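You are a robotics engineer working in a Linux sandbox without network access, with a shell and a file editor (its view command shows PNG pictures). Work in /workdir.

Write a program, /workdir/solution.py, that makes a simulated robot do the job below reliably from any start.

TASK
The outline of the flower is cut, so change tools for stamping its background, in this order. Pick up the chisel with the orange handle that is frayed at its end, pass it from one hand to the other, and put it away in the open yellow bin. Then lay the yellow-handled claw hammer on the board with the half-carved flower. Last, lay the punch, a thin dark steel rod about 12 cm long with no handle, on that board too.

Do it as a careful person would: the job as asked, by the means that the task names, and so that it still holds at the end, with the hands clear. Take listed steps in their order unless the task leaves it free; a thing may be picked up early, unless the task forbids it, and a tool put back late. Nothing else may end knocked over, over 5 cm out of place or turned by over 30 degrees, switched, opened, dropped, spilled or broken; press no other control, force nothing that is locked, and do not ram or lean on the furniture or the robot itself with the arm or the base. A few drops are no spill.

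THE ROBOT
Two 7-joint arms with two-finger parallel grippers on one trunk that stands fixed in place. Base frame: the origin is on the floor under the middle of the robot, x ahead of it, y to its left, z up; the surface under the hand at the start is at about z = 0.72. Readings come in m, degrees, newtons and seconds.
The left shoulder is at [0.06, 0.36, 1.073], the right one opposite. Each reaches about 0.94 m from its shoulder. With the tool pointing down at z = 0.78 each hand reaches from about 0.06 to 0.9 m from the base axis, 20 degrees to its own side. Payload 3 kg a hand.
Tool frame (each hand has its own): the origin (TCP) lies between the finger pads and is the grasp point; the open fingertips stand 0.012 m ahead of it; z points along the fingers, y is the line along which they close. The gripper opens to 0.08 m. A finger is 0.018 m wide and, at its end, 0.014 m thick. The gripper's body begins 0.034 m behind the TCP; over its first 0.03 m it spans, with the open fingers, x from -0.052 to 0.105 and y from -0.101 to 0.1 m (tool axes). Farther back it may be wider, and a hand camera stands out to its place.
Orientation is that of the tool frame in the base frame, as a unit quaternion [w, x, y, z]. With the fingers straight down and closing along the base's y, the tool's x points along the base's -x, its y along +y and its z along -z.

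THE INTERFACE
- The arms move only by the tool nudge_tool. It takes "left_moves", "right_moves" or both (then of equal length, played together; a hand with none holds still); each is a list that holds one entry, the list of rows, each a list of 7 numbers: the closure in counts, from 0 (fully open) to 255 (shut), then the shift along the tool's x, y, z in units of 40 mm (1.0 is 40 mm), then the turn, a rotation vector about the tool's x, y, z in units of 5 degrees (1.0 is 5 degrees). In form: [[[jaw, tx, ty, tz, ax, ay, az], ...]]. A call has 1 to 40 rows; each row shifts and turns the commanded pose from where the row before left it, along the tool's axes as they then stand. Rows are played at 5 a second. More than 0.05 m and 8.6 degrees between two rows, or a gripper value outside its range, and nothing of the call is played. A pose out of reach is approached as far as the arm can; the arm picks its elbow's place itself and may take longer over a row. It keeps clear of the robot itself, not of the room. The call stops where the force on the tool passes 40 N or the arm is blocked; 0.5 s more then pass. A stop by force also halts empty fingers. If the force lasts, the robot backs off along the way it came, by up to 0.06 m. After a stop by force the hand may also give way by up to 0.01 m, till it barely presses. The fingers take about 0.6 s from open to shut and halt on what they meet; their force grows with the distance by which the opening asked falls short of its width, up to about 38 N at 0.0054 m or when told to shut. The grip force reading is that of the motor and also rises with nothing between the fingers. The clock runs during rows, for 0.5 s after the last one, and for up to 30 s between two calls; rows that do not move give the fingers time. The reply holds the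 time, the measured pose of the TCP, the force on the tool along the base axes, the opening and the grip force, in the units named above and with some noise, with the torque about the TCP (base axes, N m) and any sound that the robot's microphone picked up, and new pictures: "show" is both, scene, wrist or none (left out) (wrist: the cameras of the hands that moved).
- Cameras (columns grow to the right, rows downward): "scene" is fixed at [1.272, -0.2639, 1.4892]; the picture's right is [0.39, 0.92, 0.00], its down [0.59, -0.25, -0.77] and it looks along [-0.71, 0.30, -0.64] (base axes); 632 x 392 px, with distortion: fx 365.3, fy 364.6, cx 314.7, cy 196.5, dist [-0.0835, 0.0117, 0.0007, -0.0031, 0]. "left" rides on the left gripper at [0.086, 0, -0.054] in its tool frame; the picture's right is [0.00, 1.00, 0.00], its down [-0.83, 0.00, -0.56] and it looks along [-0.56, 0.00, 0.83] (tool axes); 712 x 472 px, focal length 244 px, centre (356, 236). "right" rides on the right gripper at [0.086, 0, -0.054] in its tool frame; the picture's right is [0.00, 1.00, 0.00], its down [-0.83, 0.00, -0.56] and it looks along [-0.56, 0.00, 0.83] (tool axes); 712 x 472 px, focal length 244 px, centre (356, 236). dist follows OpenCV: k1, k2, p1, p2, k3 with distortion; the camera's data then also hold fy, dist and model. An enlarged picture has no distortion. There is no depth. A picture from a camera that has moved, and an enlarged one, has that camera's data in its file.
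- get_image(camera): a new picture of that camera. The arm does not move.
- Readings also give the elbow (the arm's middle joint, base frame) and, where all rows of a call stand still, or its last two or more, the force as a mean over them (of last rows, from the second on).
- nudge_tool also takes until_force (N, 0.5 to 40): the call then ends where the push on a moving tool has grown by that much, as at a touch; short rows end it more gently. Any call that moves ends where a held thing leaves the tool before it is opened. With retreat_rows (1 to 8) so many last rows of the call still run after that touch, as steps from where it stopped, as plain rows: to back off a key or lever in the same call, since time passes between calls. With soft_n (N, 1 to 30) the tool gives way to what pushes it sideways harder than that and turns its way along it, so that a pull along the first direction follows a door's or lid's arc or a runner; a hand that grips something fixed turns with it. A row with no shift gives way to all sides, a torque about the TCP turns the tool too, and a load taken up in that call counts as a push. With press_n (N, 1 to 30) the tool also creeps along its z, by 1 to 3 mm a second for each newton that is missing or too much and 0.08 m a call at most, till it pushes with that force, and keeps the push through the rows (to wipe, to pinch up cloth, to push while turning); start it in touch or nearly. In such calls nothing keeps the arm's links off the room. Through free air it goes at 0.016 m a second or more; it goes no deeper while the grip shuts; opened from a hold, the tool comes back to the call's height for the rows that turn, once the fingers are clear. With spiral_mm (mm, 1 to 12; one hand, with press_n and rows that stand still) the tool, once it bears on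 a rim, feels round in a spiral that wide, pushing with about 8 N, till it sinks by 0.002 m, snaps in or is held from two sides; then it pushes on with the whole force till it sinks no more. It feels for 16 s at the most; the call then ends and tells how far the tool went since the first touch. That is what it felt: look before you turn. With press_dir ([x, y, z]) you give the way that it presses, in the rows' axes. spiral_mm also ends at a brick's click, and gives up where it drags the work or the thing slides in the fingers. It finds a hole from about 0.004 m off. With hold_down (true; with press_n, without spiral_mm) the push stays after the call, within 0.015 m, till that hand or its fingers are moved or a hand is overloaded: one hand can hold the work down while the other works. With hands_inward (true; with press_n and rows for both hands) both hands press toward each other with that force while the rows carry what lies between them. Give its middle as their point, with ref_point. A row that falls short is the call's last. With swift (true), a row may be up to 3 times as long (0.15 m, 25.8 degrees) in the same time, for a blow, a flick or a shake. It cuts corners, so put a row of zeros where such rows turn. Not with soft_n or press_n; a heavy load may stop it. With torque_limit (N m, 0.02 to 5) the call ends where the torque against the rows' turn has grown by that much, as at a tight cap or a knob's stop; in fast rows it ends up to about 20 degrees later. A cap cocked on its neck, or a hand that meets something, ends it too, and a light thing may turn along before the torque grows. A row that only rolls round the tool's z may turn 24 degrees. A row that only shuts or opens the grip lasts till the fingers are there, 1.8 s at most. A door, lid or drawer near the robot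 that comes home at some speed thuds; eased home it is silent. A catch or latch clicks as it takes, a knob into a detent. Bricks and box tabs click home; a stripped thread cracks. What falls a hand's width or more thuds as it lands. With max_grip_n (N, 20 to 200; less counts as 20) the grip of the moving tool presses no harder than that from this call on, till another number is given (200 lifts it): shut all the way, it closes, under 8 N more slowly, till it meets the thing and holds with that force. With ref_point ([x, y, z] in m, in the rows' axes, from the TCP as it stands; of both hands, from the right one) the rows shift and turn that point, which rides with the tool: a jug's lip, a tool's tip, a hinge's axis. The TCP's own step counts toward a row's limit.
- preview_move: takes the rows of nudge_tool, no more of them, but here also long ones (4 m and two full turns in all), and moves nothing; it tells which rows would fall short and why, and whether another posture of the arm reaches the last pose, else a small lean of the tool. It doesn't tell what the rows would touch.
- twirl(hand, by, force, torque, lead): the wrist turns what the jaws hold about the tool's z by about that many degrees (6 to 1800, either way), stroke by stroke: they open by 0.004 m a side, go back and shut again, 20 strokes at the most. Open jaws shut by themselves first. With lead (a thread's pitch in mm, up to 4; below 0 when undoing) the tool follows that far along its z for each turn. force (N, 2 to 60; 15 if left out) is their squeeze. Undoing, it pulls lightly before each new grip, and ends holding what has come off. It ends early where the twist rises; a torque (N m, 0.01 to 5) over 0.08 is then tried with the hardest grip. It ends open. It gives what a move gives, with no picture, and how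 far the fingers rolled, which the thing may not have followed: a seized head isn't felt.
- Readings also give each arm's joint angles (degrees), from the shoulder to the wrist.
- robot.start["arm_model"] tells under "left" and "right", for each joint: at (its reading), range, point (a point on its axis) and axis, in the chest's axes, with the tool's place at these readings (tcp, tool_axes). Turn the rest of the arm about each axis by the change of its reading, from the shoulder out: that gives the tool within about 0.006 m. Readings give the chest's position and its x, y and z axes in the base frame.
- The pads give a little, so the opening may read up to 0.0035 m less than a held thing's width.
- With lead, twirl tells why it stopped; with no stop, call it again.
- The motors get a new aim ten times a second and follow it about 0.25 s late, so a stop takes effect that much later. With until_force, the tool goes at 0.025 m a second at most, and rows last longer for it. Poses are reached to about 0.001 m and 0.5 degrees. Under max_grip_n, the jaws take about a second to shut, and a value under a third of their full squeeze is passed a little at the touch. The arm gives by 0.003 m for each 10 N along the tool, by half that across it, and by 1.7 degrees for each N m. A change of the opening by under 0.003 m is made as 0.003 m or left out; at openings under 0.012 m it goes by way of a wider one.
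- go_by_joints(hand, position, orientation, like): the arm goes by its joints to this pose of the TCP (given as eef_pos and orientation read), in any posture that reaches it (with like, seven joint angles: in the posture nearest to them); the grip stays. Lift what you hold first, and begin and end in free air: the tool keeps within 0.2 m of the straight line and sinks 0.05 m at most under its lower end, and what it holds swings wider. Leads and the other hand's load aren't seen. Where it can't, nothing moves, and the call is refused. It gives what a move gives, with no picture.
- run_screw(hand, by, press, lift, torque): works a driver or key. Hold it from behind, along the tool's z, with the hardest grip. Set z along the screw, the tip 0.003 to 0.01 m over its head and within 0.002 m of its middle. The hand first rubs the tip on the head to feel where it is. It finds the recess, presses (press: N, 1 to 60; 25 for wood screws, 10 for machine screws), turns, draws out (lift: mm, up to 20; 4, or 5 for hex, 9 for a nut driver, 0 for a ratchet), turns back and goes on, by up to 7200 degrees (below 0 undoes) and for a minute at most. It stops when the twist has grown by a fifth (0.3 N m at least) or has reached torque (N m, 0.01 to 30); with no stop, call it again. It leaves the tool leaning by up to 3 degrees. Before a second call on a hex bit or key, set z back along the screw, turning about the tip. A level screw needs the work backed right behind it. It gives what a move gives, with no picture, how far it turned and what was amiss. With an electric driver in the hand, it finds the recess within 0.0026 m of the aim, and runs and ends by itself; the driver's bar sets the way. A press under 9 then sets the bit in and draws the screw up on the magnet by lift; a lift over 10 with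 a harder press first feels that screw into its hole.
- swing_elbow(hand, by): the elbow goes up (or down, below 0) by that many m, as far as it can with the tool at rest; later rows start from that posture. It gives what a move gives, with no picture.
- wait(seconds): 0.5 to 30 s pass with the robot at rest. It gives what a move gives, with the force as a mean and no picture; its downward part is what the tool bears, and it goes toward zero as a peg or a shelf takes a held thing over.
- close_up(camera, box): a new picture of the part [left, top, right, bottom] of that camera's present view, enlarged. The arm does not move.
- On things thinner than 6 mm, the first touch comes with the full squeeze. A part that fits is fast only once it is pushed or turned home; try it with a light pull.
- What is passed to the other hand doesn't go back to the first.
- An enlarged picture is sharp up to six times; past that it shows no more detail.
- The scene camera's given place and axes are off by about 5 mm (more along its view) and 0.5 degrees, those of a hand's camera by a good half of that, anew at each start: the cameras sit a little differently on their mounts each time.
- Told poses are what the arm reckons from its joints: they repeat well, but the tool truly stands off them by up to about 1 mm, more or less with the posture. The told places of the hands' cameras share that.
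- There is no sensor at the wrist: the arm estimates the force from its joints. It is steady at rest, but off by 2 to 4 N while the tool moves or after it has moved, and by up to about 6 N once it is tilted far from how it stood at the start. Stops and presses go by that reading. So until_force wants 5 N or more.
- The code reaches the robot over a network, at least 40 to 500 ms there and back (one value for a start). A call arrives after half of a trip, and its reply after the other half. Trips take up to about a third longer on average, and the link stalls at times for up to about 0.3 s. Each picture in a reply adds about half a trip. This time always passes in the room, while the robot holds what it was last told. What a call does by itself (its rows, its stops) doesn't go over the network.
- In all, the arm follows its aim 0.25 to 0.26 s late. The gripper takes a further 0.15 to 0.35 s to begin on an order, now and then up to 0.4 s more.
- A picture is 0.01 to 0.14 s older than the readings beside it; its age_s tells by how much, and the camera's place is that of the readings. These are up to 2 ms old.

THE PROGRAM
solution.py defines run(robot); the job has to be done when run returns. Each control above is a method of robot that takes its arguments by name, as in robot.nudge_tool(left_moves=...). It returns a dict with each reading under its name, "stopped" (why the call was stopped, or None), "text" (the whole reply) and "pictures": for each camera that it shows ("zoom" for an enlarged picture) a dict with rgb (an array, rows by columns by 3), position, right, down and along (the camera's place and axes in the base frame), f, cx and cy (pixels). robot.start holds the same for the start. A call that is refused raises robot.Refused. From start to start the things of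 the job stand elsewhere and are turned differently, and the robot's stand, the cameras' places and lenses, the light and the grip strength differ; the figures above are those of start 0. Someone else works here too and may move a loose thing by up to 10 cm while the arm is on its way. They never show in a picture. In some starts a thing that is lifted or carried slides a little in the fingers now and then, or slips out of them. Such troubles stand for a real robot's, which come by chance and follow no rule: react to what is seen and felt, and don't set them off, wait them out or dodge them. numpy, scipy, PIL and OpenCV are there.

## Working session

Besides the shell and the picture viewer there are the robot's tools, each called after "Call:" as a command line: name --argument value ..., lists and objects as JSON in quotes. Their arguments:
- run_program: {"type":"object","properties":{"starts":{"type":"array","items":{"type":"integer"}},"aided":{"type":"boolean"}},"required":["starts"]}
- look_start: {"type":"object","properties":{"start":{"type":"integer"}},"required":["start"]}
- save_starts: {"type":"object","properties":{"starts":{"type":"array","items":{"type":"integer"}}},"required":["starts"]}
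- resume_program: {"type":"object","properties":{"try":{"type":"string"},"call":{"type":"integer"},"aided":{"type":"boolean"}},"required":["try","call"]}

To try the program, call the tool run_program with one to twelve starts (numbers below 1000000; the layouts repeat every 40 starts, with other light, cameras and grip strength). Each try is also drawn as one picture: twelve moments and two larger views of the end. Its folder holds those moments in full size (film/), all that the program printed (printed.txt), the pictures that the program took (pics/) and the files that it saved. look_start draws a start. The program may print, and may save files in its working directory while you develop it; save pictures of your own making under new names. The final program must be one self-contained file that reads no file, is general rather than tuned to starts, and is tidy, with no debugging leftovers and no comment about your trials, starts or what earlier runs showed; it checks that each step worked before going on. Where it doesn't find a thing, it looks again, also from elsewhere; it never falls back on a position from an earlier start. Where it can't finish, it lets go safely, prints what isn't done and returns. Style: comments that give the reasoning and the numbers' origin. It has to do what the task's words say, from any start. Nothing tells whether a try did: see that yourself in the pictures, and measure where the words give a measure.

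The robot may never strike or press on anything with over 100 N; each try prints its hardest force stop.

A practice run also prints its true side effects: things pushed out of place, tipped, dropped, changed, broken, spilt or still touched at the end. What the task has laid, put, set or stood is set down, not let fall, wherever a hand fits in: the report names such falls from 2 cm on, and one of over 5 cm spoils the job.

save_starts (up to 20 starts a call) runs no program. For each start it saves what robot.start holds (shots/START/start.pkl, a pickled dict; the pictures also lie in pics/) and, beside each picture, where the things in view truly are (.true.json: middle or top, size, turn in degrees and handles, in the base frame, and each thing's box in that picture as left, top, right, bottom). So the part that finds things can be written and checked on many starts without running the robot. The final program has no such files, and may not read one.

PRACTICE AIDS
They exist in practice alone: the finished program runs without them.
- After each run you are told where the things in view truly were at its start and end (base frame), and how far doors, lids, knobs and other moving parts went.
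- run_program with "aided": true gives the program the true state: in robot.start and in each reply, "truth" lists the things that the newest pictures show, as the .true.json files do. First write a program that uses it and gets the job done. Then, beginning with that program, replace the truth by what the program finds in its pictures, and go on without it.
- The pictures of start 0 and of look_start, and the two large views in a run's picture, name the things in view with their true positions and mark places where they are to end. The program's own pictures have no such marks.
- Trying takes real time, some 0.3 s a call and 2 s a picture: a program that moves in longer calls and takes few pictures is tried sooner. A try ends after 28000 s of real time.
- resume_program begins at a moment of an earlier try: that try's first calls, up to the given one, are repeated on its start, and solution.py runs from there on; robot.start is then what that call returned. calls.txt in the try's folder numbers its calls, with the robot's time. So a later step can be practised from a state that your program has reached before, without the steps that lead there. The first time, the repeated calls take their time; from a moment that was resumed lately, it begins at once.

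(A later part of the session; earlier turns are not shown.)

```bash
cd /workdir && cat -n src/60_job.py
```

```text
     1	# ---------------------------------------------------------------------------
     2	# The job
     3	# ---------------------------------------------------------------------------
     4	
     5	# A camera sees 0.2 m round a spot well enough, so these spots cover the bench.
     6	SCAN = list(grid([0.45, 0.65, 0.85], np.linspace(-0.42, 0.54, 6)))
     7	TRIES = 12
     8	
     9	
    10	def count_near(spots, point, within):
    11	    return sum(np.linalg.norm(np.subtract(spot[:2], point[:2])) < within for spot in spots)
    12	
    13	
    14	class Job:
    15	    def __init__(self, robot):
    16	        readings = dict(robot.start)
    17	        self.hands = [Hand(robot, readings, name) for name in ("left", "right")]
    18	        self.plan = Planner(self.hands)
    19	        self.leads = {}                  # for each tool, the spots at which to look first
    20	        self.doubts = defaultdict(list)  # and those at which it only seemed to lie
    21	        self.vetoes = defaultdict(list)  # those at which a close look did not bear it out
    22	        self.lost = defaultdict(int)     # how often a whole search has not turned it up
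    23	        self.laid = {}                   # poses of the tools that were seen on the board
    24	        self.taker = None                # the hand that the chisel was passed to
    25	
    26	    # -- getting about --
    27	
    28	    def holder(self, tool):
    29	        return next((hand for hand in self.hands if hand.load is tool), None)
    30	
    31	    def travel(self, hand, goals, costs, ends=None, alone=False):
    32	        index, way = self.plan.route(hand, goals, costs, ends, alone)
    33	        hand.go(*way)
    34	        return index
    35	
    36	    def park(self, hand):
    37	        """Up and out to the hand's own side, where it is in nobody's way."""
    38	        side = hand.arm.side
    39	        if side * hand.pose[1] < 0.55 or hand.pose[2] < 1.0:
    40	            poses = grid([0.42], [0.62 * side], [1.08], -side * np.arange(4) * 45 * DEG, [0])
    41	            costs = self.plan.rate(hand, poses) + np.abs(poses[:, 3] - hand.pose[3])
    42	            self.travel(hand, poses, costs, alone=True)
    43	
    44	    def make_room(self, hand, target):
    45	        """Park the other hand if it is near where this one is to work."""
    46	        other = self.plan.other(hand)
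    47	        if other.arm.side * (other.pose[1] - target[1]) < 0.45:
    48	            self.park(other)
    49	
    50	    def view(self, xy, distance):
    51	        """A picture from over a spot, by the hand that is at work or else the nearer one."""
    52	        hand = min(self.hands, key=lambda h: (not h.load, np.linalg.norm(h.arm.shoulder[:2] - xy)))
    53	        self.make_room(hand, xy)
    54	        self.travel(hand, *self.plan.viewpoints(hand, np.array([*xy, TABLE]), distance))
    55	        if not hand.load and hand.opening < FULL_OPENING:
    56	            hand.open(FULL_OPENING)
    57	        return View(hand)
    58	
    59	    def two_views(self, xy, distance):
    60	        first = self.view(xy, distance)
    61	        self.travel(first.hand, *self.plan.side_steps(first, xy))
    62	        return [first, View(first.hand)]
    63	
    64	    # -- finding things --
    65	
    66	    def seek(self, box, views):
    67	        """The place of the bin or the board, from these views or else from all over the bench."""
    68	        for spot in [None, *SCAN]:
    69	            if spot is not None:
    70	                views = [views[-1], self.view(spot, 0.42)]
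    71	            place = find_box(box, views)
    72	            if place is not None:
    73	                return place
    74	        raise Setback(f"the {box.name} is nowhere to be seen")
    75	
    76	    def survey(self):
    77	        """Find the bin and the board, and note where each tool seems to lie.
    78	
    79	        From 0.4 m the cameras pass high over everything.
    80	        """
    81	        spots = [(0.55, 0.27), (0.85, 0.25), (0.55, -0.27), (0.85, -0.25)]
    82	        views = [self.view(spot, 0.4) for spot in spots]
    83	        self.plan.bin = self.seek(BIN, views)
    84	        self.plan.board = self.seek(BOARD, views)
    85	        for tool in (CHISEL, HAMMER, PUNCH):
    86	            fits = [fit._replace(score=fit.score + looks_right(tool, [view], fit))
    87	                    for view in views for fit in tool_fits(tool, [view], self.plan.support)[:3]]
    88	            self.leads[tool] = [fit.where[:2] for fit in best_first(fits)[:4]]
    89	
    90	    def search(self, tool):
    91	        """A tool's pose and the view that showed it, or None if it is nowhere.
    92	
    93	        Only a look from right above counts; anything like the tool that shows
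    94	        farther off is the next spot to look at. The thin punch needs a nearer look.
    95	        """
    96	        spots, looked = list(self.leads[tool]), []
    97	        if self.lost[tool] < 2:
    98	            spots += sorted(SCAN, key=lambda spot: np.linalg.norm(spot - self.leads[tool][0]))
    99	        while spots:
   100	            spot = spots.pop(0)
   101	            if count_near(looked, spot, 0.05):
   102	                continue
   103	            looked.append(spot)
   104	            try:
   105	                views = self.two_views(spot, 0.25 if tool is PUNCH else 0.32)
   106	            except Slip:
   107	                raise
   108	            except Setback:
   109	                continue
   110	            fits = [fit for fit in tool_fits(tool, views, self.plan.support)
   111	                    if count_near(self.doubts[tool], fit.where, 0.02) < 2]
   112	            right = [fit for fit in fits if looks_right(tool, views, fit, not self.lost[tool])]
   113	            for pose, _ in right[:1]:
   114	                if count_near(looked, pose, 0.09):
   115	                    self.leads[tool] = [pose[:2]]
   116	                    return pose, views[0]
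   117	            spots[:0] = [fit.where[:2] for fit in right[:1] or fits[:2] if fit.score > 0.4]
   118	        self.doubts[tool].clear()
   119	        self.lost[tool] += 1
   120	        return None
   121	
   122	    def locate(self, tool):
   123	        found = self.search(tool)
   124	        if not found:
   125	            raise Setback(f"the {tool.name} is nowhere to be seen")
   126	        return found
   127	
   128	    def refit(self, box, view, old):
   129	        """The place of the bin or the board in a new view, or else from higher up."""
   130	        place = follow_box(box, [view], old)
   131	        if place is None:
   132	            place = follow_box(box, self.two_views(old[:2], 0.45), old)
   133	        if place is None:
   134	            raise Setback(f"the {box.name} cannot be made out")
   135	        return place
   136	
   137	    def in_bin(self, pose):
   138	        return gap_to_bin(pose[:3], self.plan.bin) < 0
   139	
   140	    # -- picking up and setting down --
   141	
   142	    def hover(self, choices, height):
   143	        """Bring a hand over the best grip or drag that it can get to, and return that one."""
   144	        for options in sorted(filter(None, choices), key=lambda options: options[0].cost):
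   145	            hand, poses = options[0].hand, np.array([option.pose for option in options])
   146	            self.make_room(hand, poses[0])
   147	            try:
   148	                index, way = self.plan.route(hand, raised(poses, height),
   149	                                             np.array([option.cost for option in options]), poses)
   150	            except Setback:
   151	                continue
   152	            hand.open(getattr(options[index], "opening", FULL_OPENING))
   153	            hand.go(*way)
   154	            return options[index]
   155	        return None
   156	
   157	    def choices(self, hands, tool, found, style, onward):
   158	        """For each hand its grips; onward(grip) is the cost of going on from one."""
   159	        pose, view = found
   160	        clutter, choices = clutter_around(view, tool, pose), []
   161	        for hand in hands:
   162	            later, grips = {}, []
   163	            for grip in self.plan.grips(hand, tool, pose, style, clutter):
   164	                if grip.hold not in later and len(later) < 8:
   165	                    later[grip.hold] = onward(grip)
   166	                if np.isfinite(later.get(grip.hold, np.inf)):
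   167	                    grips.append(grip._replace(cost=grip.cost + later[grip.hold]))
   168	            choices.append(sorted(grips, key=lambda grip: grip.cost))
   169	        return choices
   170	
   171	    def draw_out(self, hands, tool, found, style):
   172	        """Draw a tool that none of hands can take to a better place.
   173	
   174	        0.003 m below the touch, the fingertip presses with 4 to 9 N.
   175	        """
   176	        pose, view = found
   177	        clutter = clutter_around(view, tool, pose)
   178	        shifts, costs = self.plan.shifts(hands, tool, pose, style, clutter)
   179	        drag = self.hover([self.plan.drags(hand, tool, pose, shifts, costs, clutter)
   180	                           for hand in self.hands], 0.03)
   181	        if drag is None:
   182	            raise Setback(f"no hand can get at the {tool.name}")
   183	        hand = drag.hand
   184	        touched = hand.feel(raised(drag.pose, -0.007), creep=0.014)
   185	        if touched and hand.pose[2] < drag.pose[2] + 0.007:
   186	            pressed = raised(hand.pose, -0.003)
   187	            hand.feel(pressed, force=20)
   188	            hand.open(FULL_OPENING - 2 * drag.closing)
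   189	            if drag.shift.any():
   190	                hand.feel(shifted(hand.pose, drag.shift), force=20)
   191	        else:
   192	            hand.failed.append(drag.pose)
   193	        hand.go(raised(hand.pose, 0.04))
   194	
   195	    def pick(self, hands, tool, found, style, onward):
   196	        """Take up a tool that was found, and return the hand that has it."""
   197	        grip = self.hover(self.choices(hands, tool, found, style, onward), HOVER)
   198	        if grip is None:
   199	            self.draw_out(hands, tool, found, style)
   200	            raise Setback(f"the {tool.name} lay where no hand could take it")
   201	        hand, goal, pose = grip.hand, grip.pose, found[0]
   202	        for height in (HOVER, 0.04):
   203	            if height < HOVER:
   204	                hand.go(raised(goal, height))
   205	            seen = confirm(tool, View(hand), pose)
   206	            # The hand's own shadow can hide a dark tool. If it was found at the
   207	            # same spot once more, it has not been moved.
   208	            if seen is None and not count_near(self.vetoes[tool], found[0], 0.012):
   209	                self.vetoes[tool].append(found[0])
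   210	                raise Setback(f"the {tool.name} is no longer where it was")
   211	            # One picture cannot tell how far away a leaning tool is.
   212	            if seen is not None and height == HOVER and pose[4] == tool.dip:
   213	                goal, pose = moved_along(goal, place_of(pose), place_of(seen)), seen
   214	        hold, expected = grip.hold, tool.width_at(grip.hold.station)
   215	        if hand.feel(goal, creep=0.005):
   216	            hold = hold._replace(depth=hold.depth + hand.pose[2] - goal[2])
   217	            if hold.depth > deepest(expected):
   218	                hand.failed.append(goal)
   219	                self.doubts[tool].append(pose)
   220	                raise Setback(f"the fingers came down on something by the {tool.name}")
   221	            hand.go(raised(hand.pose, 0.0015))
   222	        # The pads give by up to 0.0035 m, and a blade is 0.003 m or 0.012 m by how it lies.
   223	        width = hand.shut()
   224	        if width < EMPTY or abs(width - expected) > 0.008:
   225	            hand.open(grip.opening)
   226	            hand.failed.append(goal)
   227	            self.doubts[tool].append(pose)
   228	            raise Setback(f"the fingers missed the {tool.name}")
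   229	        hand.load, hand.hold = tool, hold
   230	        if self.in_bin(pose):
   231	            hand.go(at_height(goal, hand.carry_height + BIN_RIM - BOARD_TOP))
   232	        else:
   233	            hand.taken_from = goal
   234	            hand.go(at_height(goal, max(hand.carry_height, goal[2] + 0.03)))
   235	        return hand
   236	
   237	    def set_down(self, hand, goal):
   238	        """Lower the load till it bears, let go and rise.
   239	
   240	        A tool that has swung round in the fingers is levelled by what it comes down
   241	        on; the hammer takes 12 N for that. If it jams on its end, the hand goes on
   242	        slantwise, away from that end. The aim lies deep enough to reach the bench.
   243	        """
   244	        if np.linalg.norm(hand.pose[:2] - goal[:2]) > 0.01 or abs(hand.pose[3] - goal[3]) > 5 * DEG:
   245	            self.travel(hand, at_height(goal[None], hand.carry_height), np.zeros(1), goal[None])
   246	        force = 12 if hand.load is HAMMER else 8
   247	        away = (-np.sign(hand.load.heavy_end(hand.hold))
   248	                * heading(place_of(held_pose(goal, hand.hold))[2]))
   249	        for _ in range(2):
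   250	            touched = hand.feel(raised(goal, -0.035), force=force, creep=0.049)
   251	            # It may have slid down in the fingers, but no farther than to their tips.
   252	            high = hand.pose[2] - goal[2]
   253	            if touched and high < TIP - PAD + hand.width / 2:
   254	                hand.open(hand.width + 0.014)
   255	                hand.go(raised(hand.pose, HOVER))
   256	                return
   257	            goal = goal + [*away * high / 2, 0, 0, 0]
   258	        hand.failed.append(goal)
   259	        raise Setback(f"the {hand.load.name} does not come to lie")
   260	
   261	    def put_back(self, hand):
   262	        self.make_room(hand, hand.taken_from)
   263	        self.leads[hand.load] = [hand.taken_from[:2]]
   264	        self.set_down(hand, hand.taken_from)
   265	
   266	    # -- the chisel --
   267	
   268	    def hand_over(self, giver):
   269	        """The giver holds the chisel upright and the other hand takes it from above."""
   270	        taker = self.plan.other(giver)
   271	        self.park(taker)
   272	        self.travel(giver, *self.plan.meeting(giver, taker))
   273	        goals = taking_poses(held_pose(giver.pose, giver.hold))
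   274	        above = raised(goals, 0.06)
   275	        taker.open(FULL_OPENING)
   276	        index = self.travel(taker, above, self.plan.rate(taker, above), goals)
   277	        giver.check_load()
   278	        giver.hold = station_by_butt(giver)
   279	        goal = goals[index]
   280	        goal[:3] = taking_poses(held_pose(giver.pose, giver.hold))[0, :3]
   281	        if taker.feel(goal):
   282	            # The tip has met the hand's body; it belongs 0.012 m farther out.
   283	            taker.go(raised(taker.pose, 0.012))
   284	        if taker.shut() < EMPTY:
   285	            taker.open(FULL_OPENING)
   286	            taker.go(raised(goal, 0.1))
   287	            self.park(taker)
   288	            self.put_back(giver)
   289	            raise Setback("the blade was missed")
   290	        taker.load, taker.hold, self.taker = CHISEL, HANGING, taker
   291	        taker.taken_from = at_height(goal, self.plan.support(goal[:2]) + 0.02)
   292	        giver.open(0.06)
   293	        giver.go(backed_off(giver.pose, 0.1))
   294	        taker.check_load()
   295	
   296	    def put_in_bin(self, hand):
   297	        self.make_room(hand, self.plan.bin)
   298	        for _ in range(4):
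   299	            planned, hold = self.plan.bin, hand.hold
   300	            ways, costs = self.plan.bin_ways(hand, hold)
   301	            index = self.travel(hand, ways[:, 0], costs)
   302	            view = View(hand)
   303	            if hold.dip != HANGING.dip:
   304	                hand.hold = dip_by_handle(hand, view)
   305	            self.plan.bin = self.refit(BIN, view, planned)
   306	            if about_same(planned, self.plan.bin) and abs(hand.hold.dip - hold.dip) < 10 * DEG:
   307	                break
   308	        else:
   309	            raise Setback("the bin does not stay where it was seen")
   310	        way = moved_along(ways[index], planned, self.plan.bin)
   311	        self.travel(hand, way[:1], np.zeros(1))
   312	        if hold.dip == HANGING.dip:
   313	            # The height at which the butt meets the floor tells how far the blade has slid.
   314	            touched = hand.feel(raised(way[1], -0.025), creep=0.04)
   315	            slid = hand.pose[2] - way[1, 2] + 0.004
   316	            if not touched or slid > 0.03:
   317	                hand.go(at_height(hand.pose, way[0, 2]))
   318	                raise Setback("the chisel did not find the bin's floor")
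   319	            hand.hold = hold._replace(station=hold.station + slid)
   320	            way = self.plan.bin_ways(hand, hand.hold)[0][index]
   321	            way[:, 3] = hand.pose[3]
   322	        if len(way) > 2:
   323	            hand.feel(*way[1:-1], force=14)
   324	        if hand.feel(way[-1], force=12, creep=0.006) and hand.pose[2] > way[-1, 2] + 0.004:
   325	            hand.failed.append(way[-1])
   326	            hand.go(at_height(hand.pose, way[0, 2]))
   327	            raise Setback("the chisel met something on its way into the bin")
   328	        hand.open(hand.width + 0.02)
   329	        self.leads[CHISEL] = [self.plan.bin[:2]]
   330	        hand.go(raised(hand.pose, 0.1))
   331	
   332	    def is_stowed(self, found):
   333	        """Whether the chisel is in the bin, with no blade sticking out that could be taken."""
   334	        pose, view = found
   335	        return self.in_bin(pose) and not self.plan.grips(self.taker, CHISEL, pose, BY_BLADE,
   336	                                                         clutter_around(view, CHISEL, pose))
   337	
   338	    def stow_chisel(self):
   339	        """Once it has been passed, only the taking hand may pick the chisel up again."""
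   340	        def into_bin(hand):
   341	            return self.plan.bin_ways(hand, HANGING)[1].min()
   342	        if not self.holder(CHISEL):
   343	            found = self.locate(CHISEL)
   344	            if not self.taker:
   345	                giver = self.pick(self.hands, CHISEL, found, BY_HANDLE,
   346	                                  lambda grip: into_bin(self.plan.other(grip.hand)))
   347	                giver.hold = station_by_butt(giver)
   348	            elif self.is_stowed(found):
   349	                return
   350	            else:
   351	                self.pick([self.taker], CHISEL, found, BY_BLADE, lambda grip: into_bin(grip.hand))
   352	                self.taker.hold = dip_by_handle(self.taker, View(self.taker))
   353	        if not self.taker:
   354	            self.hand_over(self.holder(CHISEL))
   355	        self.put_in_bin(self.taker)
   356	        # The walls may hide it; it was felt on the floor, so it is in if it is nowhere else.
   357	        found = self.search(CHISEL)
   358	        if found:
   359	            self.plan.bin = self.refit(BIN, found[1], self.plan.bin)
   360	            if not self.is_stowed(found):
   361	                raise Setback("the chisel is not inside the bin")
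   362	
   363	    # -- the hammer and the punch --
   364	
   365	    def look_at_board(self):
   366	        """See where the board is, and which of the tools laid on it lie within its edges.
   367	
   368	        The hammer's outline has the claw on both sides, hence the 0.01 m of grace.
   369	        """
   370	        view = self.view(self.plan.board[:2], 0.32)
   371	        self.plan.board = self.refit(BOARD, view, self.plan.board)
   372	        for tool, pose in list(self.laid.items()):
   373	            self.leads[tool] = [self.laid.pop(tool)[:2]]
   374	            seen = confirm(tool, view, pose)
   375	            pose = self.locate(tool)[0] if seen is None else seen
   376	            if board_margin(tool, pose, self.plan.board) > -0.01:
   377	                self.laid[tool] = pose
   378	
   379	    def lay(self, tool):
   380	        def places(hand, hold):
   381	            return self.plan.board_places(hand, tool, hold, self.laid.get(HAMMER))
   382	        hand = self.holder(tool)
   383	        if hand:
   384	            self.look_at_board()
   385	        else:
   386	            self.laid.pop(tool, None)
   387	            hand = self.pick(self.hands, tool, self.locate(tool),
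   388	                             BY_NECK if tool is HAMMER else BY_SHANK,
   389	                             lambda grip: places(grip.hand, grip.hold)[1].min(initial=np.inf))
   390	        self.make_room(hand, self.plan.board)
   391	        for _ in range(3):
   392	            planned = self.plan.board
   393	            poses, costs = places(hand, hand.hold)
   394	            goal = poses[self.travel(hand, at_height(poses, hand.carry_height + 0.01), costs, poses)]
   395	            view = View(hand)
   396	            # A handle that has swung up blinds the camera; then the look afterwards has to do.
   397	            if tool is HAMMER and np.cos(hand.hold.dip) < 0 and follow_box(BOARD, [view], planned) is None:
   398	                break
   399	            self.plan.board = self.refit(BOARD, view, planned)
   400	            if about_same(planned, self.plan.board):
   401	                break
   402	        else:
   403	            raise Setback("the board does not stay where it was seen")
   404	        self.set_down(hand, goal)
   405	        self.laid[tool] = tool.lying(place_of(held_pose(hand.pose, hand.hold)), BOARD_TOP)
   406	        self.look_at_board()
   407	        if tool not in self.laid:
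   408	            raise Setback(f"the {tool.name} is not on the board")
   409	
   410	    # -- the whole --
   411	
   412	    def persist(self, step, *args):
   413	        """Try a step till it works, and tell whether it did.
   414	
   415	        A grip that has led nowhere twice is given up for another one.
   416	        """
   417	        stuck = 0
   418	        for _ in range(TRIES):
   419	            try:
   420	                if stuck >= 2:
   421	                    stuck = 0
   422	                    self.free_hands()
   423	                step(*args)
   424	                return True
   425	            except Slip as slip:
   426	                print(f"Once more: {slip}.")
   427	                self.leads[slip.tool] = slip.spots
   428	            except Setback as setback:
   429	                print(f"Once more: {setback}.")
   430	            stuck = stuck + 1 if any(hand.load for hand in self.hands) else 0
   431	        return False
   432	
   433	    def work(self):
   434	        """Do the steps in their order; returns those that are not done."""
   435	        todo = ["putting the chisel into the bin", "laying the hammer", "laying the punch"]
   436	        if not (self.persist(self.survey) and self.persist(self.stow_chisel)):
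   437	            return todo
   438	        for _ in range(3):
   439	            if not self.persist(self.lay, HAMMER):
   440	                return todo[1:]
   441	            if not self.persist(self.lay, PUNCH):
   442	                return todo[2:]
   443	            if HAMMER in self.laid:
   444	                return []
   445	        return todo[1:2]
   446	
   447	    def free_hands(self):
   448	        for hand in self.hands:
   449	            if hand.load:
   450	                self.put_back(hand)
   451	                hand.failed.append(hand.taken_from)
   452	
   453	    def clear_hands(self):
   454	        self.free_hands()
   455	        for hand in sorted(self.hands, key=lambda hand: -hand.arm.side * hand.pose[1]):
   456	            self.park(hand)
   457	
   458	
   459	def run(robot):
   460	    job = Job(robot)
   461	    left_over = job.work()
   462	    if not job.persist(job.clear_hands):
   463	        left_over.append("clearing the hands")
   464	    print(f"Not done: {', '.join(left_over)}." if left_over else "The job is done.")
```

```bash
cd /workdir && cat dev/ev.py dev/ed.py dev/data.py dev/logger.py dev/exp.sh dev/showm.py; cat tmp/x3.py; ls runs | tail -12; ls runs/028* | head -30; df -h . | tail -1
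```

```text
import sys,types,importlib.util,glob,time
sys.path[:0]=['/workdir','/workdir/dev']
from data import *
src=''.join(open(f).read() for f in sorted(glob.glob('/workdir/src/[0-6]*.py')))
S=types.ModuleType('S'); exec(compile(src,'/workdir/tmp/all.py','exec'),S.__dict__)
open('/workdir/tmp/all.py','w').write(src)
DEG=S.DEG
def fake_hand(e):
    h=e['hands'][e['cam']=='right']
    return types.SimpleNamespace(cast=None,picture=lambda:pic(e),pose=h['pose'],axes=S.tool_axes(h['pose']),width=h['width'],hold=h['hold'] and S.Hold(*h['hold']),load=h['load'] and getattr(S,h['load'].upper()))
CAST={}
def view(e):
    h=fake_hand(e); key=(e['id'].split(':')[0],e['cam'])
    if key not in CAST:
        first=e if e['k']==0 else next(x for x in e['all'] if x['cam']==e['cam'])
        g=fake_hand(first); S.View(g); CAST[key]=g.cast
    h.cast=CAST[key]
    return S.View(h)
def place(e,n):
    t=e['truth'][NAMES[n]]; y=(t['yaw']-90*(n in('hammer','bin')))*DEG; c=np.array(t['centre'][:2])
    if n=='hammer': c=c-0.005*S.across(y)
    return np.array([*c,y])
def support(e):
    plan=S.Planner([])
    plan.bin,plan.board=(e['bin'],e['board']) if e.get('bin') is not None else (place(e,'bin'),place(e,'board'))
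    return plan.support
def err(p,t,period=2*np.pi):
    return np.r_[S.to_local(p,t)*1000,S.wrap(p[2]-t[2],period)/DEG]
def draw(v,rgb,tool,pose,col=(0,255,0)):
    for r in tool.rods:
        if r.colour:
            q=v.pixels(S.points_on(pose,np.array([r.start,r.end]))).astype(int)
            cv2.line(rgb,tuple(map(int,q[0])),tuple(map(int,q[1])),col,1); cv2.circle(rgb,tuple(map(int,q[0])),2,col,1)
np.set_printoptions(precision=2,suppress=True,linewidth=200)
def job_at(e):
    """A Job whose hands stand as in a log entry."""
    from scipy.spatial.transform import Rotation
    robot=types.SimpleNamespace(start=dict(e['start']),Refused=Exception)
    job=S.Job(robot)
    for h,d in zip(job.hands,e['hands']):
        r=h.readings; r[h.name+'_joint angles']=np.degrees(d['q']); r[h.name+'_eef_pos']=d['pose'][:3]; r[h.name+'_grip_width']=d['width']
        r[h.name+'_orientation']=np.roll(Rotation.from_matrix(S.tool_axes(d['pose'])).as_quat(),1)
        if d['load']: h.load=getattr(S,d['load'].upper()); h.hold=S.Hold(*d['hold'])
    job.plan.bin,job.plan.board=e['bin'],e['board']
    return job
def sub(p,*pairs):
    s=open(p).read()
    for a,b in zip(pairs[::2],pairs[1::2]):
        assert s.count(a)==1,(p,s.count(a),a)
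        s=s.replace(a,b)
    open(p,'w').write(s)
def cut(p,a,b,new):
    s=open(p).read(); assert s.count(a)==1,(a,s.count(a)); i=s.index(a); j=s.index(b,i) if b else len(s)
    open(p,'w').write(s[:i]+new+s[j:])
import pickle,glob,cv2,numpy as np
NAMES={'chisel':'flat chisel with the frayed handle','hammer':'claw hammer','punch':'matting punch','bin':'offcut bin','board':'half-carved flower board'}
def entries(pat='*'):
    for f in sorted(glob.glob(f'/workdir/runs/{pat}/log.pkl')):
        d=pickle.load(open(f,'rb'))
        if not isinstance(d,dict) or 'log' not in d: continue
        for k,e in enumerate(d['log']):
            e['id']=f.split('/')[-2].replace('start','')+f':{k}'; e['start']=d['start']; e['k']=k
        for e in d['log']:
            e['all']=d['log']
            yield e
def pic(e):
    p=dict(e['pic']); p['rgb']=cv2.imdecode(p['rgb'],1)
    for k in ('position','right','down','along'): p[k]=np.array(p[k])
    return p


# ---- development logging ----
import pickle, sys, time
NAMES={'chisel':'flat chisel with the frayed handle','hammer':'claw hammer','punch':'matting punch','bin':'offcut bin','board':'half-carved flower board'}
_LOG=[]; _T={}; _JOB=[]
np.set_printoptions(precision=3,suppress=True,linewidth=200)
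def _note(r):
    for t in r.get('truth') or []:
        old=_T.get(t['name'])
        if old and np.linalg.norm(np.array(old['centre'])-t['centre'])>0.004 and not any(h.load and NAMES[h.load.name]==t['name'] for h in _JOB[0].hands) and 'pink' not in t['name'] and 'chip' not in t['name']:
            print('   MOVED',t['name'],old['centre'],old.get('yaw'),'->',t['centre'],t.get('yaw'),t.get('tilt'))
        _T[t['name']]=t
def _now(): return 't=%.0f'%_JOB[0].hands[0].readings['time_s']
def _true(n):
    t=_T.get(NAMES[n])
    if not t: return None
    y=(t['yaw']-90*(n in('hammer','bin')))*DEG; c=np.array(t['centre'][:2])
    return np.array([*(c-0.005*across(y)*(n=='hammer')),y])
def _err(n,p):
    t=_true(n)
    return '' if t is None else 'err %s'%np.round(np.r_[to_local(p,t)*1000,wrap(p[2]-t[2],np.pi if n in('board','punch') else 2*np.pi)/DEG],1)
def _picture(h):
    r=h.robot.get_image(camera=h.name); _note(r); p=dict(r['pictures'][h.name]); hands=_JOB[0].hands
    for g in hands:
        if g.load and NAMES[g.load.name] in _T:
            t=_T[NAMES[g.load.name]]; e=held_pose(g.pose,g.hold)
            print('   inhand',g.name,g.load.name,'off',g.axes.T@(np.array(t['centre'])-e[:3]),'tilt',t['tilt'],'exp',round(abs(wrap(e[4],np.pi))/DEG),'w',g.width,_now())
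    p['rgb']=cv2.imencode('.png',p['rgb'])[1]
    f=sys._getframe(2); why=[]
    while f and len(why)<3: why.append(f.f_code.co_name); f=f.f_back
    _LOG.append(dict(cam=h.name,pic=p,truth=dict(_T),seen=[t['name'] for t in r.get('truth') or []],hands=[dict(q=g.q,pose=g.pose,width=g.width,load=g.load and g.load.name,hold=g.hold and tuple(g.hold)) for g in hands],why='<'.join(why),bin=_JOB[0].plan.bin,board=_JOB[0].plan.board))
    return r['pictures'][h.name]
Hand.picture=_picture
def _wrap(owner,name,say):
    fn=owner[name] if isinstance(owner,dict) else getattr(owner,name)
    def new(*a,**k):
        out=fn(*a,**k)
        text=say(out,*a,**k)
        if text: print(' ',name,text,_now(),'pic',len(_LOG)-1)
        return out
    owner.__setitem__(name,new) if isinstance(owner,dict) else setattr(owner,name,new)
_G=globals()
for _n in ('find_box','follow_box'): _wrap(_G,_n,lambda o,box,views,old=None:f"{box.name} {o} {'' if o is None else _err(box.name,o)}")
_wrap(_G,'tool_fits',lambda o,tool,views,s:len(views)>1 and tool.name+' '+' | '.join('%s dip %.0f s%.2f f%.2f'%(f.where[:3],f.where[4]/DEG,f.score,np.fmax.reduce([firmness(tool,v,f.where) for v in views])) for f in o[:3:2])+' '+_err(tool.name,place_of(o[0].where))+' true z %s'%(_T.get(NAMES[tool.name]) or {'centre':[0]})['centre'][-1])
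def _conf(o,tool,view,pose):
    f=refine(tool,[view],pose)
    return f"{tool.name} {'OK' if o is not None else 'NO'} s{np.nanmean(tool_contrasts(tool,view,f.where[None])):.2f} shown {np.isfinite(tool_contrasts(tool,view,f.where[None])).mean():.2f} d {np.round(to_local(f.where,place_of(pose))*1000,1)} {wrap(f.where[3]-pose[3])/DEG:.1f} {_err(tool.name,place_of(f.where))}"
_wrap(_G,'confirm',_conf)
_wrap(_G,'station_by_butt',lambda o,h:'%.3f -> %.3f'%(h.hold.station,o.station))
_wrap(_G,'dip_by_handle',lambda o,h,v:'%.0f -> %.0f'%(h.hold.dip/DEG,o.dip/DEG))
_wrap(Job,'hover',lambda g,*a:'None' if g is None else f"{g.hand.name} {g.pose[:3]} yaw {g.pose[3]/DEG:.0f} pitch {g.pose[4]/DEG:.0f} cost {g.cost:.1f} "+(f"st {g.hold.station} depth {g.hold.depth:.4f} open {g.opening:.3f}" if isinstance(g,Grip) else f"DRAG {g.closing} {g.shift}"))
_wrap(Hand,'shut',lambda o,h:f"{h.name} {o}")
_wrap(Hand,'feel',lambda o,h,*way,**k:f"{h.name} {o} dz {h.pose[2]-way[-1][2]:.4f} z {h.pose[2]:.4f} F {h.reading('force')} {k}")
_wrap(Hand,'play',lambda o,h,rows,**k:o and not k and f"{h.name} STOPPED {o[:150]}")
_wrap(Job,'look_at_board',lambda o,s:' '.join(f"{t.name} margin {board_margin(t,p,s.plan.board):.3f}" for t,p in s.laid.items()))
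_init=Job.__init__
def _new_init(s,robot):
    _init(s,robot); _JOB.append(s); _note(robot.start)
Job.__init__=_new_init
_run=run
def run(robot):
    t0=time.time()
    try: _run(robot)
    finally:
        print('real',round(time.time()-t0),'cpu',round(time.process_time()),_now())
        pickle.dump(dict(log=_LOG,start={k:v for k,v in robot.start.items() if k!='pictures'}),open('log.pkl','wb'))
# the details go to a file, so that only setbacks are shown
import builtins
_DET=open('detail.txt','w')
def print(*a,**k):
    builtins.print(*a,file=_DET,flush=True)
    if not str(a[0]).startswith(' '): builtins.print(*a,_now())
#!/bin/bash
# exp.sh file : logging build with _run() replaced by the experiment
cd /workdir
cat src/[0-6]*.py dev/logger.py $1 > solution.py
python3 -m py_compile solution.py && wc -l solution.py
"""showm.py RUN_START:k ... : pictures from several runs"""
import sys; sys.path.insert(0,'/workdir/dev')
from data import *
ims=[]; cache={}
for a in sys.argv[1:]:
    run,k=a.split(':')
    if run not in cache: cache[run]=list(entries(run.replace('_','_start')))
    e=cache[run][int(k)]; im=pic(e)['rgb'][:,:,::-1].copy()
    cv2.putText(im,f"{a} {e['why']}",(5,18),0,0.55,(255,255,255),2); ims.append(im)
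n=2 if len(ims)<=4 else 3
while len(ims)%n: ims.append(0*ims[0])
m=np.vstack([np.hstack(ims[i:i+n]) for i in range(0,len(ims),n)])
cv2.imwrite('/workdir/tmp/m.png',m if n==2 else cv2.resize(m,None,fx=0.8,fy=0.8,interpolation=cv2.INTER_AREA))

def _run(robot):
    job=Job(robot); L,R=job.hands
    L.go(raised(L.pose,0.05))
    job.taker=L
    left_over=job.work()
    job.persist(job.clear_hands)
    print('left',left_over)
028_start222
028_start223
028_start224
028_start225
028_start226
028_start227
028_start228
028_start229
028_start230
028_start231
028_start232
028_start234
runs/028_start222:
calls.txt
detail.txt
film
film.png
log.pkl
pics
printed.txt
solution.py

runs/028_start223:
calls.txt
detail.txt
film
film.png
log.pkl
pics
printed.txt
solution.py

runs/028_start224:
calls.txt
detail.txt
film
film.png
log.pkl
pics
printed.txt
solution.py

/dev/vda        252G  5.9G   76G   8% /
```

```bash
cd /workdir && cat runs/028_start225/detail.txt | cut -c1-230 | head -90
```

```text
  find_box bin [0.479 0.316 3.559] err [-0.3  2.7  0.9] t=8 pic 3
  find_box board [ 0.423 -0.172  1.558] err [-9.6 -0.8 -0.7] t=8 pic 3
  tool_fits chisel [ 0.678 -0.28   0.734] dip 3 s0.80 f0.94 | [ 0.693 -0.369  0.734] dip 3 s0.34 f0.88 err [-5.  -0.8 -0.1] true z 0.734 t=42 pic 5
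  hover right [ 0.684 -0.318  0.739] yaw 100 pitch 15 cost 1.4 st -0.04 depth 0.0030 open 0.051 t=58 pic 5
  confirm chisel OK s0.69 shown 1.00 d [10.5 -2.3] -0.3 err [ 5.5 -3.2 -0.4] t=58 pic 6
  confirm chisel OK s0.78 shown 0.88 d [-0.  0.] 0.6 err [ 5.5 -3.2  0.2] t=60 pic 7
  feel right False dz 0.0001 z 0.7390 F [-0.1  1.9 -2.6] {'creep': 0.005} t=64 pic 7
  shut right 0.0288 t=66 pic 7
   inhand right chisel off [0.005 0.001 0.005] tilt 12 exp 3 w 0.0288 t=67
  station_by_butt -0.040 -> -0.035 t=67 pic 8
   inhand right chisel off [0.    0.    0.004] tilt 85 exp 90 w 0.0288 t=82
  station_by_butt -0.035 -> -0.038 t=82 pic 9
  feel left False dz 0.0004 z 1.0036 F [-4.  -0.6  0.1] {} t=86 pic 9
  shut left 0.0048 t=88 pic 9
Once more: the chisel slipped out of the fingers.
   MOVED flat chisel with the frayed handle [0.599, -0.057, 0.918] 98.0 -> [0.538, 0.223, 0.734] 12.0 146
  tool_fits chisel [0.471 0.291 0.738] dip 3 s0.26 fnan | [0.494 0.299 0.738] dip 3 s0.25 fnan err [-51.5  80.  106.6] true z 0.734 t=107 pic 11
  tool_fits chisel [0.455 0.206 0.734] dip 3 s0.33 f0.60 | [0.521 0.268 0.738] dip 3 s0.27 fnan err [-85.    0.8 175.2] true z 0.734 t=120 pic 13
  tool_fits chisel [0.537 0.251 0.734] dip 3 s0.27 fnan | [0.494 0.172 0.792] dip -40 s0.26 f0.14 err [ 4.7 27.7 20.4] true z 0.734 t=132 pic 15
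  tool_fits chisel [0.336 0.086 0.752] dip 3 s0.21 fnan | [0.511 0.046 0.752] dip 3 s0.20 fnan err [-225.8  -91.9  110. ] true z 0.734 t=146 pic 17
  tool_fits chisel [0.531 0.232 0.734] dip 3 s0.49 f0.42 | [0.443 0.215 0.734] dip 3 s0.31 fnan err [-5.1 10.1 -6.4] true z 0.734 t=168 pic 19
  tool_fits chisel [0.533 0.227 0.734] dip 3 s0.61 f0.81 | [0.346 0.264 0.734] dip 3 s0.23 fnan err [-4.   5.2 -3.1] true z 0.734 t=181 pic 21
  hover None t=181 pic 21
  hover left [0.466 0.176 0.764] yaw -40 pitch 44 cost 6.1 DRAG 0.0 [ 0.009 -0.059] t=202 pic 21
  feel left True dz 0.0095 z 0.7664 F [-2.3  1.9 -0.2] {'creep': 0.014} t=206 pic 21
  feel left False dz 0.0025 z 0.7659 F [-4.   1.6  6.8] {'force': 20} t=207 pic 21
  feel left False dz -0.0021 z 0.7638 F [-0.5  0.7 -2.7] {'force': 20} t=211 pic 21
Once more: the chisel lay where no hand could take it.
   MOVED flat chisel with the frayed handle [0.538, 0.223, 0.734] 12.0 -> [0.54, 0.21, 0.734] 11.0 166
  tool_fits chisel [0.541 0.209 0.734] dip 3 s0.66 f0.75 | [0.739 0.462 0.824] dip -75 s0.23 f-0.00 err [ 0.3 -1.3 -0.3] true z 0.734 t=217 pic 23
  hover left [0.62  0.223 0.736] yaw -9 pitch 25 cost 6.7 st 0.078 depth 0.0075 open 0.043 t=231 pic 23
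  confirm chisel OK s0.73 shown 0.81 d [-3.6 -1.6] 0.7 err [-3.2 -2.8  0.4] t=231 pic 24
  confirm chisel OK s0.75 shown 0.66 d [0.  0.8] -2.0 err [-3.2 -2.  -1.6] t=232 pic 25
  feel left False dz 0.0001 z 0.7364 F [-2.7  2.  -0.3] {'creep': 0.005} t=237 pic 25
  shut left 0.0114 t=238 pic 25
   MOVED offcut bin [0.478, 0.318, 0.783] -67.0 -> [0.453, 0.392, 0.783] -96.0 0
   inhand left chisel off [-0.005  0.001  0.001] tilt 179 exp 3 w 0.0114 t=241
  dip_by_handle -22 -> -33 t=241 pic 26
   inhand left chisel off [-0.005  0.    -0.001] tilt 148 exp 32 w 0.0114 t=245
  dip_by_handle -33 -> -47 t=245 pic 27
  follow_box bin [ 0.473  0.389 -0.128] err [-20.5   0.6 178.7] t=245 pic 27
   inhand left chisel off [ 0.006 -0.    -0.015] tilt 147 exp 47 w 0.0114 t=253
  dip_by_handle -47 -> 3 t=253 pic 28
  follow_box bin [ 0.478  0.393 -0.125] err [-25.2  -3.9 178.8] t=253 pic 28
   inhand left chisel off [-0.019 -0.     0.046] tilt 117 exp 26 w 0.0114 t=256
  dip_by_handle 3 -> -31 t=256 pic 29
  follow_box bin [0.453 0.396 3.02 ] err [ 0.2 -3.5 -1. ] t=256 pic 29
   inhand left chisel off [-0.013  0.     0.011] tilt 139 exp 30 w 0.0114 t=263
  dip_by_handle -31 -> -41 t=263 pic 30
  follow_box bin [0.454 0.39  3.026] err [-1.   2.  -0.6] t=263 pic 30
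Once more: the bin does not stay where it was seen.
   inhand left chisel off [-0.005  0.     0.   ] tilt 139 exp 41 w 0.0114 t=265
  dip_by_handle -41 -> -41 t=265 pic 31
  follow_box bin [0.454 0.39  3.026] err [-0.8  2.1 -0.6] t=265 pic 31
  feel left False dz -0.0002 z 0.8130 F [-2.3  1.6  1.2] {'force': 12, 'creep': 0.006} t=280 pic 31
   MOVED flat chisel with the frayed handle [0.471, 0.383, 1.003] -23.0 -> [0.46, 0.384, 0.736] -26.0 170
  tool_fits chisel [0.458 0.381 0.738] dip 3 s0.71 f0.86 | [0.453 0.361 0.826] dip -72 s0.30 f0.39 err [-0.3 -3.  -0.4] true z 0.736 t=287 pic 33
  follow_box bin [0.453 0.39  3.029] err [-0.4  2.3 -0.4] t=287 pic 33
  tool_fits hammer [0.802 0.083 0.734] dip 0 s0.70 f0.90 | [0.802 0.083 0.734] dip 0 s0.70 f0.91 err [ 3.1 -3.7 -0.2] true z 0.734 t=303 pic 35
  hover left [0.723 0.067 0.737] yaw 12 pitch 0 cost 0.9 st -0.08 depth 0.0030 open 0.051 t=315 pic 35
  confirm hammer OK s0.65 shown 1.00 d [ 6.6 -0.5] 0.1 err [ 9.7 -4.2 -0.1] t=315 pic 36
  confirm hammer OK s0.56 shown 0.90 d [-8.1  0.9] -0.2 err [ 1.6 -3.3 -0.3] t=317 pic 37
  feel left False dz -0.0002 z 0.7368 F [-1.5  0.7 -1.2] {'creep': 0.005} t=321 pic 37
  shut left 0.0279 t=323 pic 37
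   inhand left hammer off [ 0.024  0.005 -0.038] tilt 39 exp 0 w 0.0281 t=329
  follow_box board [ 0.416 -0.164  1.515] err [-1.9  5.7 -3.2] t=329 pic 38
  feel left True dz 0.0364 z 0.7564 F [-1.6 -0.7 -1.8] {'force': 12, 'creep': 0.049} t=337 pic 38
   MOVED claw hammer [0.429, -0.147, 0.882] -1.0 -> [0.428, -0.162, 0.752] -1.0 1
  follow_box board [ 0.427 -0.164  1.541] err [-1.2 -4.6 -1.7] t=349 pic 39
  confirm hammer OK s0.67 shown 1.00 d [-7.9  3.1] -0.5 err [ 1.5  3.  -0.1] t=349 pic 39
  look_at_board hammer margin 0.014 t=349 pic 39
  tool_fits punch [0.757 0.325 0.725] dip 0 s0.74 f0.70 | [0.663 0.454 0.725] dip 0 s0.46 f0.00 err [ 0.6 -1.2 -0.1] true z 0.725 t=360 pic 41
  hover left [0.757 0.325 0.734] yaw -66 pitch 0 cost 0.4 st 0.0 depth 0.0090 open 0.034 t=371 pic 41
  confirm punch OK s0.74 shown 1.00 d [-1.4  0.3] 1.5 err [-0.7 -0.8  1.4] t=371 pic 42
  confirm punch OK s0.72 shown 1.00 d [3.5 0.7] 0.5 err [ 2.7 -0.   2. ] t=373 pic 43
  feel left False dz 0.0004 z 0.7344 F [-2.   1.  -0.1] {'creep': 0.005} t=377 pic 43
  shut left 0.01 t=379 pic 43
   inhand left punch off [-0.001  0.    -0.   ] tilt 0 exp 0 w 0.01 t=387
  follow_box board [ 0.42  -0.163  1.53 ] err [ 0.2  2.5 -2.3] t=387 pic 44
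  feel left True dz 0.0354 z 0.7524 F [-1.6  1.   1. ] {'force': 8, 'creep': 0.049} t=395 pic 44
   MOVED matting punch [0.49, -0.197, 0.828] -92.0 -> [0.489, -0.196, 0.743] -92.0 0
  follow_box board [ 0.423 -0.162  1.547] err [ 0.7 -1.3 -1.4] t=407 pic 45
  confirm hammer OK s0.72 shown 1.00 d [-0.9 -1.6] 0.5 err [0.6 1.3 0.4] t=407 pic 45
  confirm punch OK s0.87 shown 1.00 d [-1.   1.6] -0.3 err [-1.7  2.5  0.1] t=407 pic 45
  look_at_board hammer margin 0.016 punch margin 0.013 t=407 pic 45
The job is done.
real 1275 cpu 168 t=411
```

```bash
cd /workdir && cat runs/028_start230/detail.txt | cut -c1-230 | head -60
```

```text
  find_box bin [0.392 0.216 0.218] err [   1.7    3.1 -178.5] t=8 pic 3
  find_box board [ 0.378 -0.151  1.328] err [-0.7  0.4 -0.9] t=8 pic 3
  tool_fits chisel [ 0.578 -0.379  0.734] dip 3 s0.77 f0.87 | [ 0.591 -0.459  0.778] dip -31 s0.36 f0.80 err [-4.  -1.5 -0.1] true z 0.734 t=42 pic 5
  hover right [ 0.585 -0.417  0.739] yaw 100 pitch 15 cost 2.4 st -0.04 depth 0.0030 open 0.051 t=56 pic 5
  confirm chisel OK s0.75 shown 1.00 d [ 7.1 -2.8] -0.3 err [ 3.1 -4.4 -0.5] t=56 pic 6
  confirm chisel OK s0.74 shown 0.88 d [0.6 0.4] 0.5 err [ 3.6 -4.   0.1] t=58 pic 7
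  feel right False dz 0.0004 z 0.7393 F [-0.8 -1.2  0.1] {'creep': 0.005} t=62 pic 7
  shut right 0.029 t=64 pic 7
   inhand right chisel off [0.003 0.    0.004] tilt 17 exp 3 w 0.0287 t=65
  station_by_butt -0.040 -> -0.044 t=65 pic 8
   inhand right chisel off [0.007 0.    0.005] tilt 86 exp 90 w 0.0287 t=80
  station_by_butt -0.044 -> -0.041 t=80 pic 9
  feel left False dz -0.0006 z 0.9970 F [-0.6  0.8  0.1] {} t=83 pic 9
  shut left 0.0058 t=85 pic 9
   inhand left chisel off [-0.    -0.001  0.014] tilt 91 exp 90 w 0.0029 t=99
  follow_box bin [0.398 0.216 3.335] err [-4.3  3.8  0.1] t=99 pic 10
   inhand left chisel off [ 0.    -0.002  0.014] tilt 91 exp 90 w 0.0029 t=102
  follow_box bin [0.394 0.217 3.335] err [-0.2  1.8  0.1] t=102 pic 11
Once more: the chisel slipped out of the fingers.
   MOVED flat chisel with the frayed handle [0.333, 0.22, 0.961] 69.0 -> [0.331, 0.219, 0.83] 93.0 90
  tool_fits chisel [0.472 0.752 0.734] dip 3 s0.23 f-0.00 | [ 0.502 -0.286  0.734] dip 3 s0.21 fnan err [ 524.7 -168.8  -46.6] true z 0.83 t=112 pic 13
  tool_fits chisel [0.331 0.215 0.83 ] dip -81 s0.39 f0.69 | [0.305 0.211 0.825] dip -70 s0.24 f0.11 err [  -3.7    0.4 -126.7] true z 0.83 t=129 pic 15
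  tool_fits chisel [0.334 0.222 0.831] dip -89 s0.38 f0.63 | [0.639 0.352 0.734] dip 3 s0.33 fnan err [  2.8  -3.2 128.8] true z 0.83 t=143 pic 17
  tool_fits chisel [ 0.479 -0.372  0.734] dip 3 s0.22 fnan | [0.339 0.131 0.734] dip 3 s0.20 f-0.00 err [-597.8 -116.9 -149. ] true z 0.83 t=161 pic 19
  tool_fits chisel [0.635 0.354 0.734] dip 3 s0.31 f0.08 | [ 0.381 -0.163  0.752] dip 3 s0.21 fnan err [ 118.6 -310.8   88.5] true z 0.83 t=180 pic 21
  tool_fits chisel [0.807 0.658 0.734] dip 3 s0.27 fnan | [0.389 0.082 0.734] dip 3 s0.22 fnan err [ 413.5 -498.6  -93. ] true z 0.83 t=195 pic 23
  tool_fits chisel [0.671 0.398 0.734] dip 3 s0.29 f0.26 | [0.416 0.018 0.752] dip 3 s0.21 fnan err [ 160.6 -348.8   93.5] true z 0.83 t=209 pic 25
  tool_fits chisel [0.495 0.22  0.734] dip 3 s0.22 fnan | [0.472 0.334 0.738] dip 3 s0.20 fnan err [  -7.9 -164.1 -160.8] true z 0.83 t=225 pic 27
  tool_fits chisel [0.638 0.347 0.734] dip 3 s0.32 f0.14 | [0.789 0.342 0.734] dip 3 s0.27 fnan err [ 112.2 -313.7   88.4] true z 0.83 t=239 pic 29
  tool_fits chisel [0.442 0.099 0.752] dip 3 s0.20 fnan | [ 0.34  -0.051  0.752] dip 3 s0.16 fnan err [-126.  -104.5  -44. ] true z 0.83 t=253 pic 31
  tool_fits chisel [0.622 0.425 0.734] dip 3 s0.22 fnan | [0.635 0.354 0.734] dip 3 s0.22 fnan err [ 190.7 -301.2   47.8] true z 0.83 t=271 pic 33
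  tool_fits chisel [ 0.776 -0.064  0.734] dip 3 s0.21 fnan | [0.617 0.514 0.734] dip 3 s0.20 fnan err [-305.4 -429.4  -43.7] true z 0.83 t=284 pic 35
  tool_fits chisel [0.886 0.023 0.734] dip 3 s0.20 fnan | [0.519 0.142 0.734] dip 3 s0.20 fnan err [-224.6 -543.7  -69.8] true z 0.83 t=300 pic 37
  tool_fits chisel [ 0.662 -0.09   0.81 ] dip -57 s0.26 f0.22 | [ 0.537 -0.017  0.734] dip 3 s0.21 fnan err [-325.8 -314.7  -97.9] true z 0.83 t=314 pic 39
  tool_fits chisel [0.55  0.664 0.734] dip 3 s0.26 fnan | [0.638 0.359 0.734] dip 3 s0.24 fnan err [ 432.8 -241.6   81.4] true z 0.83 t=328 pic 41
  tool_fits chisel [0.733 0.095 0.734] dip 3 s0.21 fnan | [ 0.791 -0.099  0.734] dip 3 s0.20 fnan err [-144.5 -394.9  -14.5] true z 0.83 t=344 pic 43
  tool_fits chisel [ 0.624 -0.025  0.734] dip 3 s0.20 fnan | [ 0.484 -0.225  0.734] dip 3 s0.20 fnan err [-259.3 -279.9  114.5] true z 0.83 t=359 pic 45
  tool_fits chisel [ 0.74  -0.089  0.799] dip -46 s0.24 f-0.02 | [ 0.838 -0.013  0.734] dip 3 s0.21 fnan err [-328.7 -392.  -169.4] true z 0.83 t=372 pic 47
  tool_fits chisel [ 0.593 -0.15   0.734] dip 3 s0.20 fnan | [ 0.498 -0.298  0.734] dip 3 s0.20 fnan err [-381.8 -242.4   97. ] true z 0.83 t=386 pic 49
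Once more: the chisel is nowhere to be seen.
  tool_fits chisel [0.448 0.759 0.734] dip 3 s0.23 f0.00 | [ 0.383 -0.29   0.752] dip 3 s0.22 fnan err [ 533.4 -145.3  -30.5] true z 0.83 t=402 pic 51
  tool_fits chisel [0.336 0.216 0.831] dip -89 s0.41 f0.58 | [0.313 0.225 0.827] dip -73 s0.30 f0.01 err [-3.7 -4.9 89.2] true z 0.83 t=416 pic 53
  tool_fits chisel [0.333 0.221 0.831] dip -88 s0.41 f0.58 | [0.64  0.351 0.734] dip 3 s0.33 fnan err [  1.5  -2.  136. ] true z 0.83 t=429 pic 55
  tool_fits chisel [ 0.253 -0.138  0.734] dip 3 s0.19 f-0.25 | [ 0.291 -0.225  0.752] dip 3 s0.16 f0.30 err [-352.5   96.4  110.4] true z 0.83 t=442 pic 57
  tool_fits chisel [0.636 0.355 0.734] dip 3 s0.31 f0.09 | [0.472 0.141 0.734] dip 3 s0.23 fnan err [ 119.7 -312.    88.5] true z 0.83 t=460 pic 59
  tool_fits chisel [0.806 0.658 0.734] dip 3 s0.27 fnan | [0.458 0.041 0.734] dip 3 s0.21 fnan err [ 413.9 -496.9  -92.4] true z 0.83 t=476 pic 61
  tool_fits chisel [0.674 0.4   0.734] dip 3 s0.30 f0.22 | [ 0.488 -0.052  0.752] dip 3 s0.21 fnan err [ 162.5 -352.    93.9] true z 0.83 t=488 pic 63
  tool_fits chisel [0.673 0.4   0.734] dip 3 s0.28 fnan | [0.725 0.434 0.734] dip 3 s0.23 f0.16 err [ 163.3 -351.3   97.4] true z 0.83 t=506 pic 65
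  tool_fits chisel [0.671 0.397 0.734] dip 3 s0.31 f0.24 | [0.781 0.343 0.734] dip 3 s0.26 fnan err [ 160.1 -348.6   93.2] true z 0.83 t=520 pic 67
  tool_fits chisel [ 0.295 -0.269  0.752] dip 3 s0.19 f-0.05 | [0.385 0.071 0.752] dip 3 s0.18 fnan err [-485.2   61.8  101.8] true z 0.83 t=534 pic 69
  tool_fits chisel [0.55  0.343 0.734] dip 3 s0.27 fnan | [0.609 0.273 0.734] dip 3 s0.23 fnan err [ 112.  -225.2   91. ] true z 0.83 t=552 pic 71
  tool_fits chisel [0.652 0.59  0.734] dip 3 s0.23 fnan | [0.618 0.503 0.734] dip 3 s0.20 fnan err [ 353.5 -339.8  134.6] true z 0.83 t=567 pic 73
  tool_fits chisel [ 0.363 -0.131  0.752] dip 3 s0.20 fnan | [0.59  0.05  0.734] dip 3 s0.20 fnan err [-351.4  -13.7    2.3] true z 0.83 t=577 pic 75
  tool_fits chisel [0.615 0.12  0.734] dip 3 s0.25 fnan | [ 0.474 -0.263  0.795] dip -30 s0.22 f0.15 err [-113.4 -278.7  -92.2] true z 0.83 t=590 pic 77
  tool_fits chisel [0.549 0.657 0.734] dip 3 s0.26 fnan | [0.729 0.387 0.778] dip -31 s0.25 f0.18 err [ 426.  -240.9   85.2] true z 0.83 t=603 pic 79
  tool_fits chisel [ 0.811 -0.009  0.734] dip 3 s0.21 fnan | [0.731 0.141 0.734] dip 3 s0.20 fnan err [-253.1 -467.3  -82.8] true z 0.83 t=619 pic 81
  tool_fits chisel [0.731 0.079 0.734] dip 3 s0.20 fnan | [0.764 0.086 0.734] dip 3 s0.20 fnan err [-160.8 -392.1  175.2] true z 0.83 t=633 pic 83
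  tool_fits chisel [ 0.738 -0.088  0.8  ] dip -47 s0.25 f-0.02 | [ 0.539 -0.105  0.734] dip 3 s0.22 fnan err [-328.2 -390.5 -176.4] true z 0.83 t=647 pic 85
  tool_fits chisel [ 0.766 -0.022  0.734] dip 3 s0.21 fnan | [ 0.508 -0.425  0.734] dip 3 s0.20 fnan err [-263.3 -421.7  -12.2] true z 0.83 t=660 pic 87
Once more: the chisel is nowhere to be seen.
```

```bash
cd /workdir && python3 dev/showm.py 028_225:24 028_225:25 028_225:26 028_230:14 028_230:15 028_230:16
```

```text
(no output)
```

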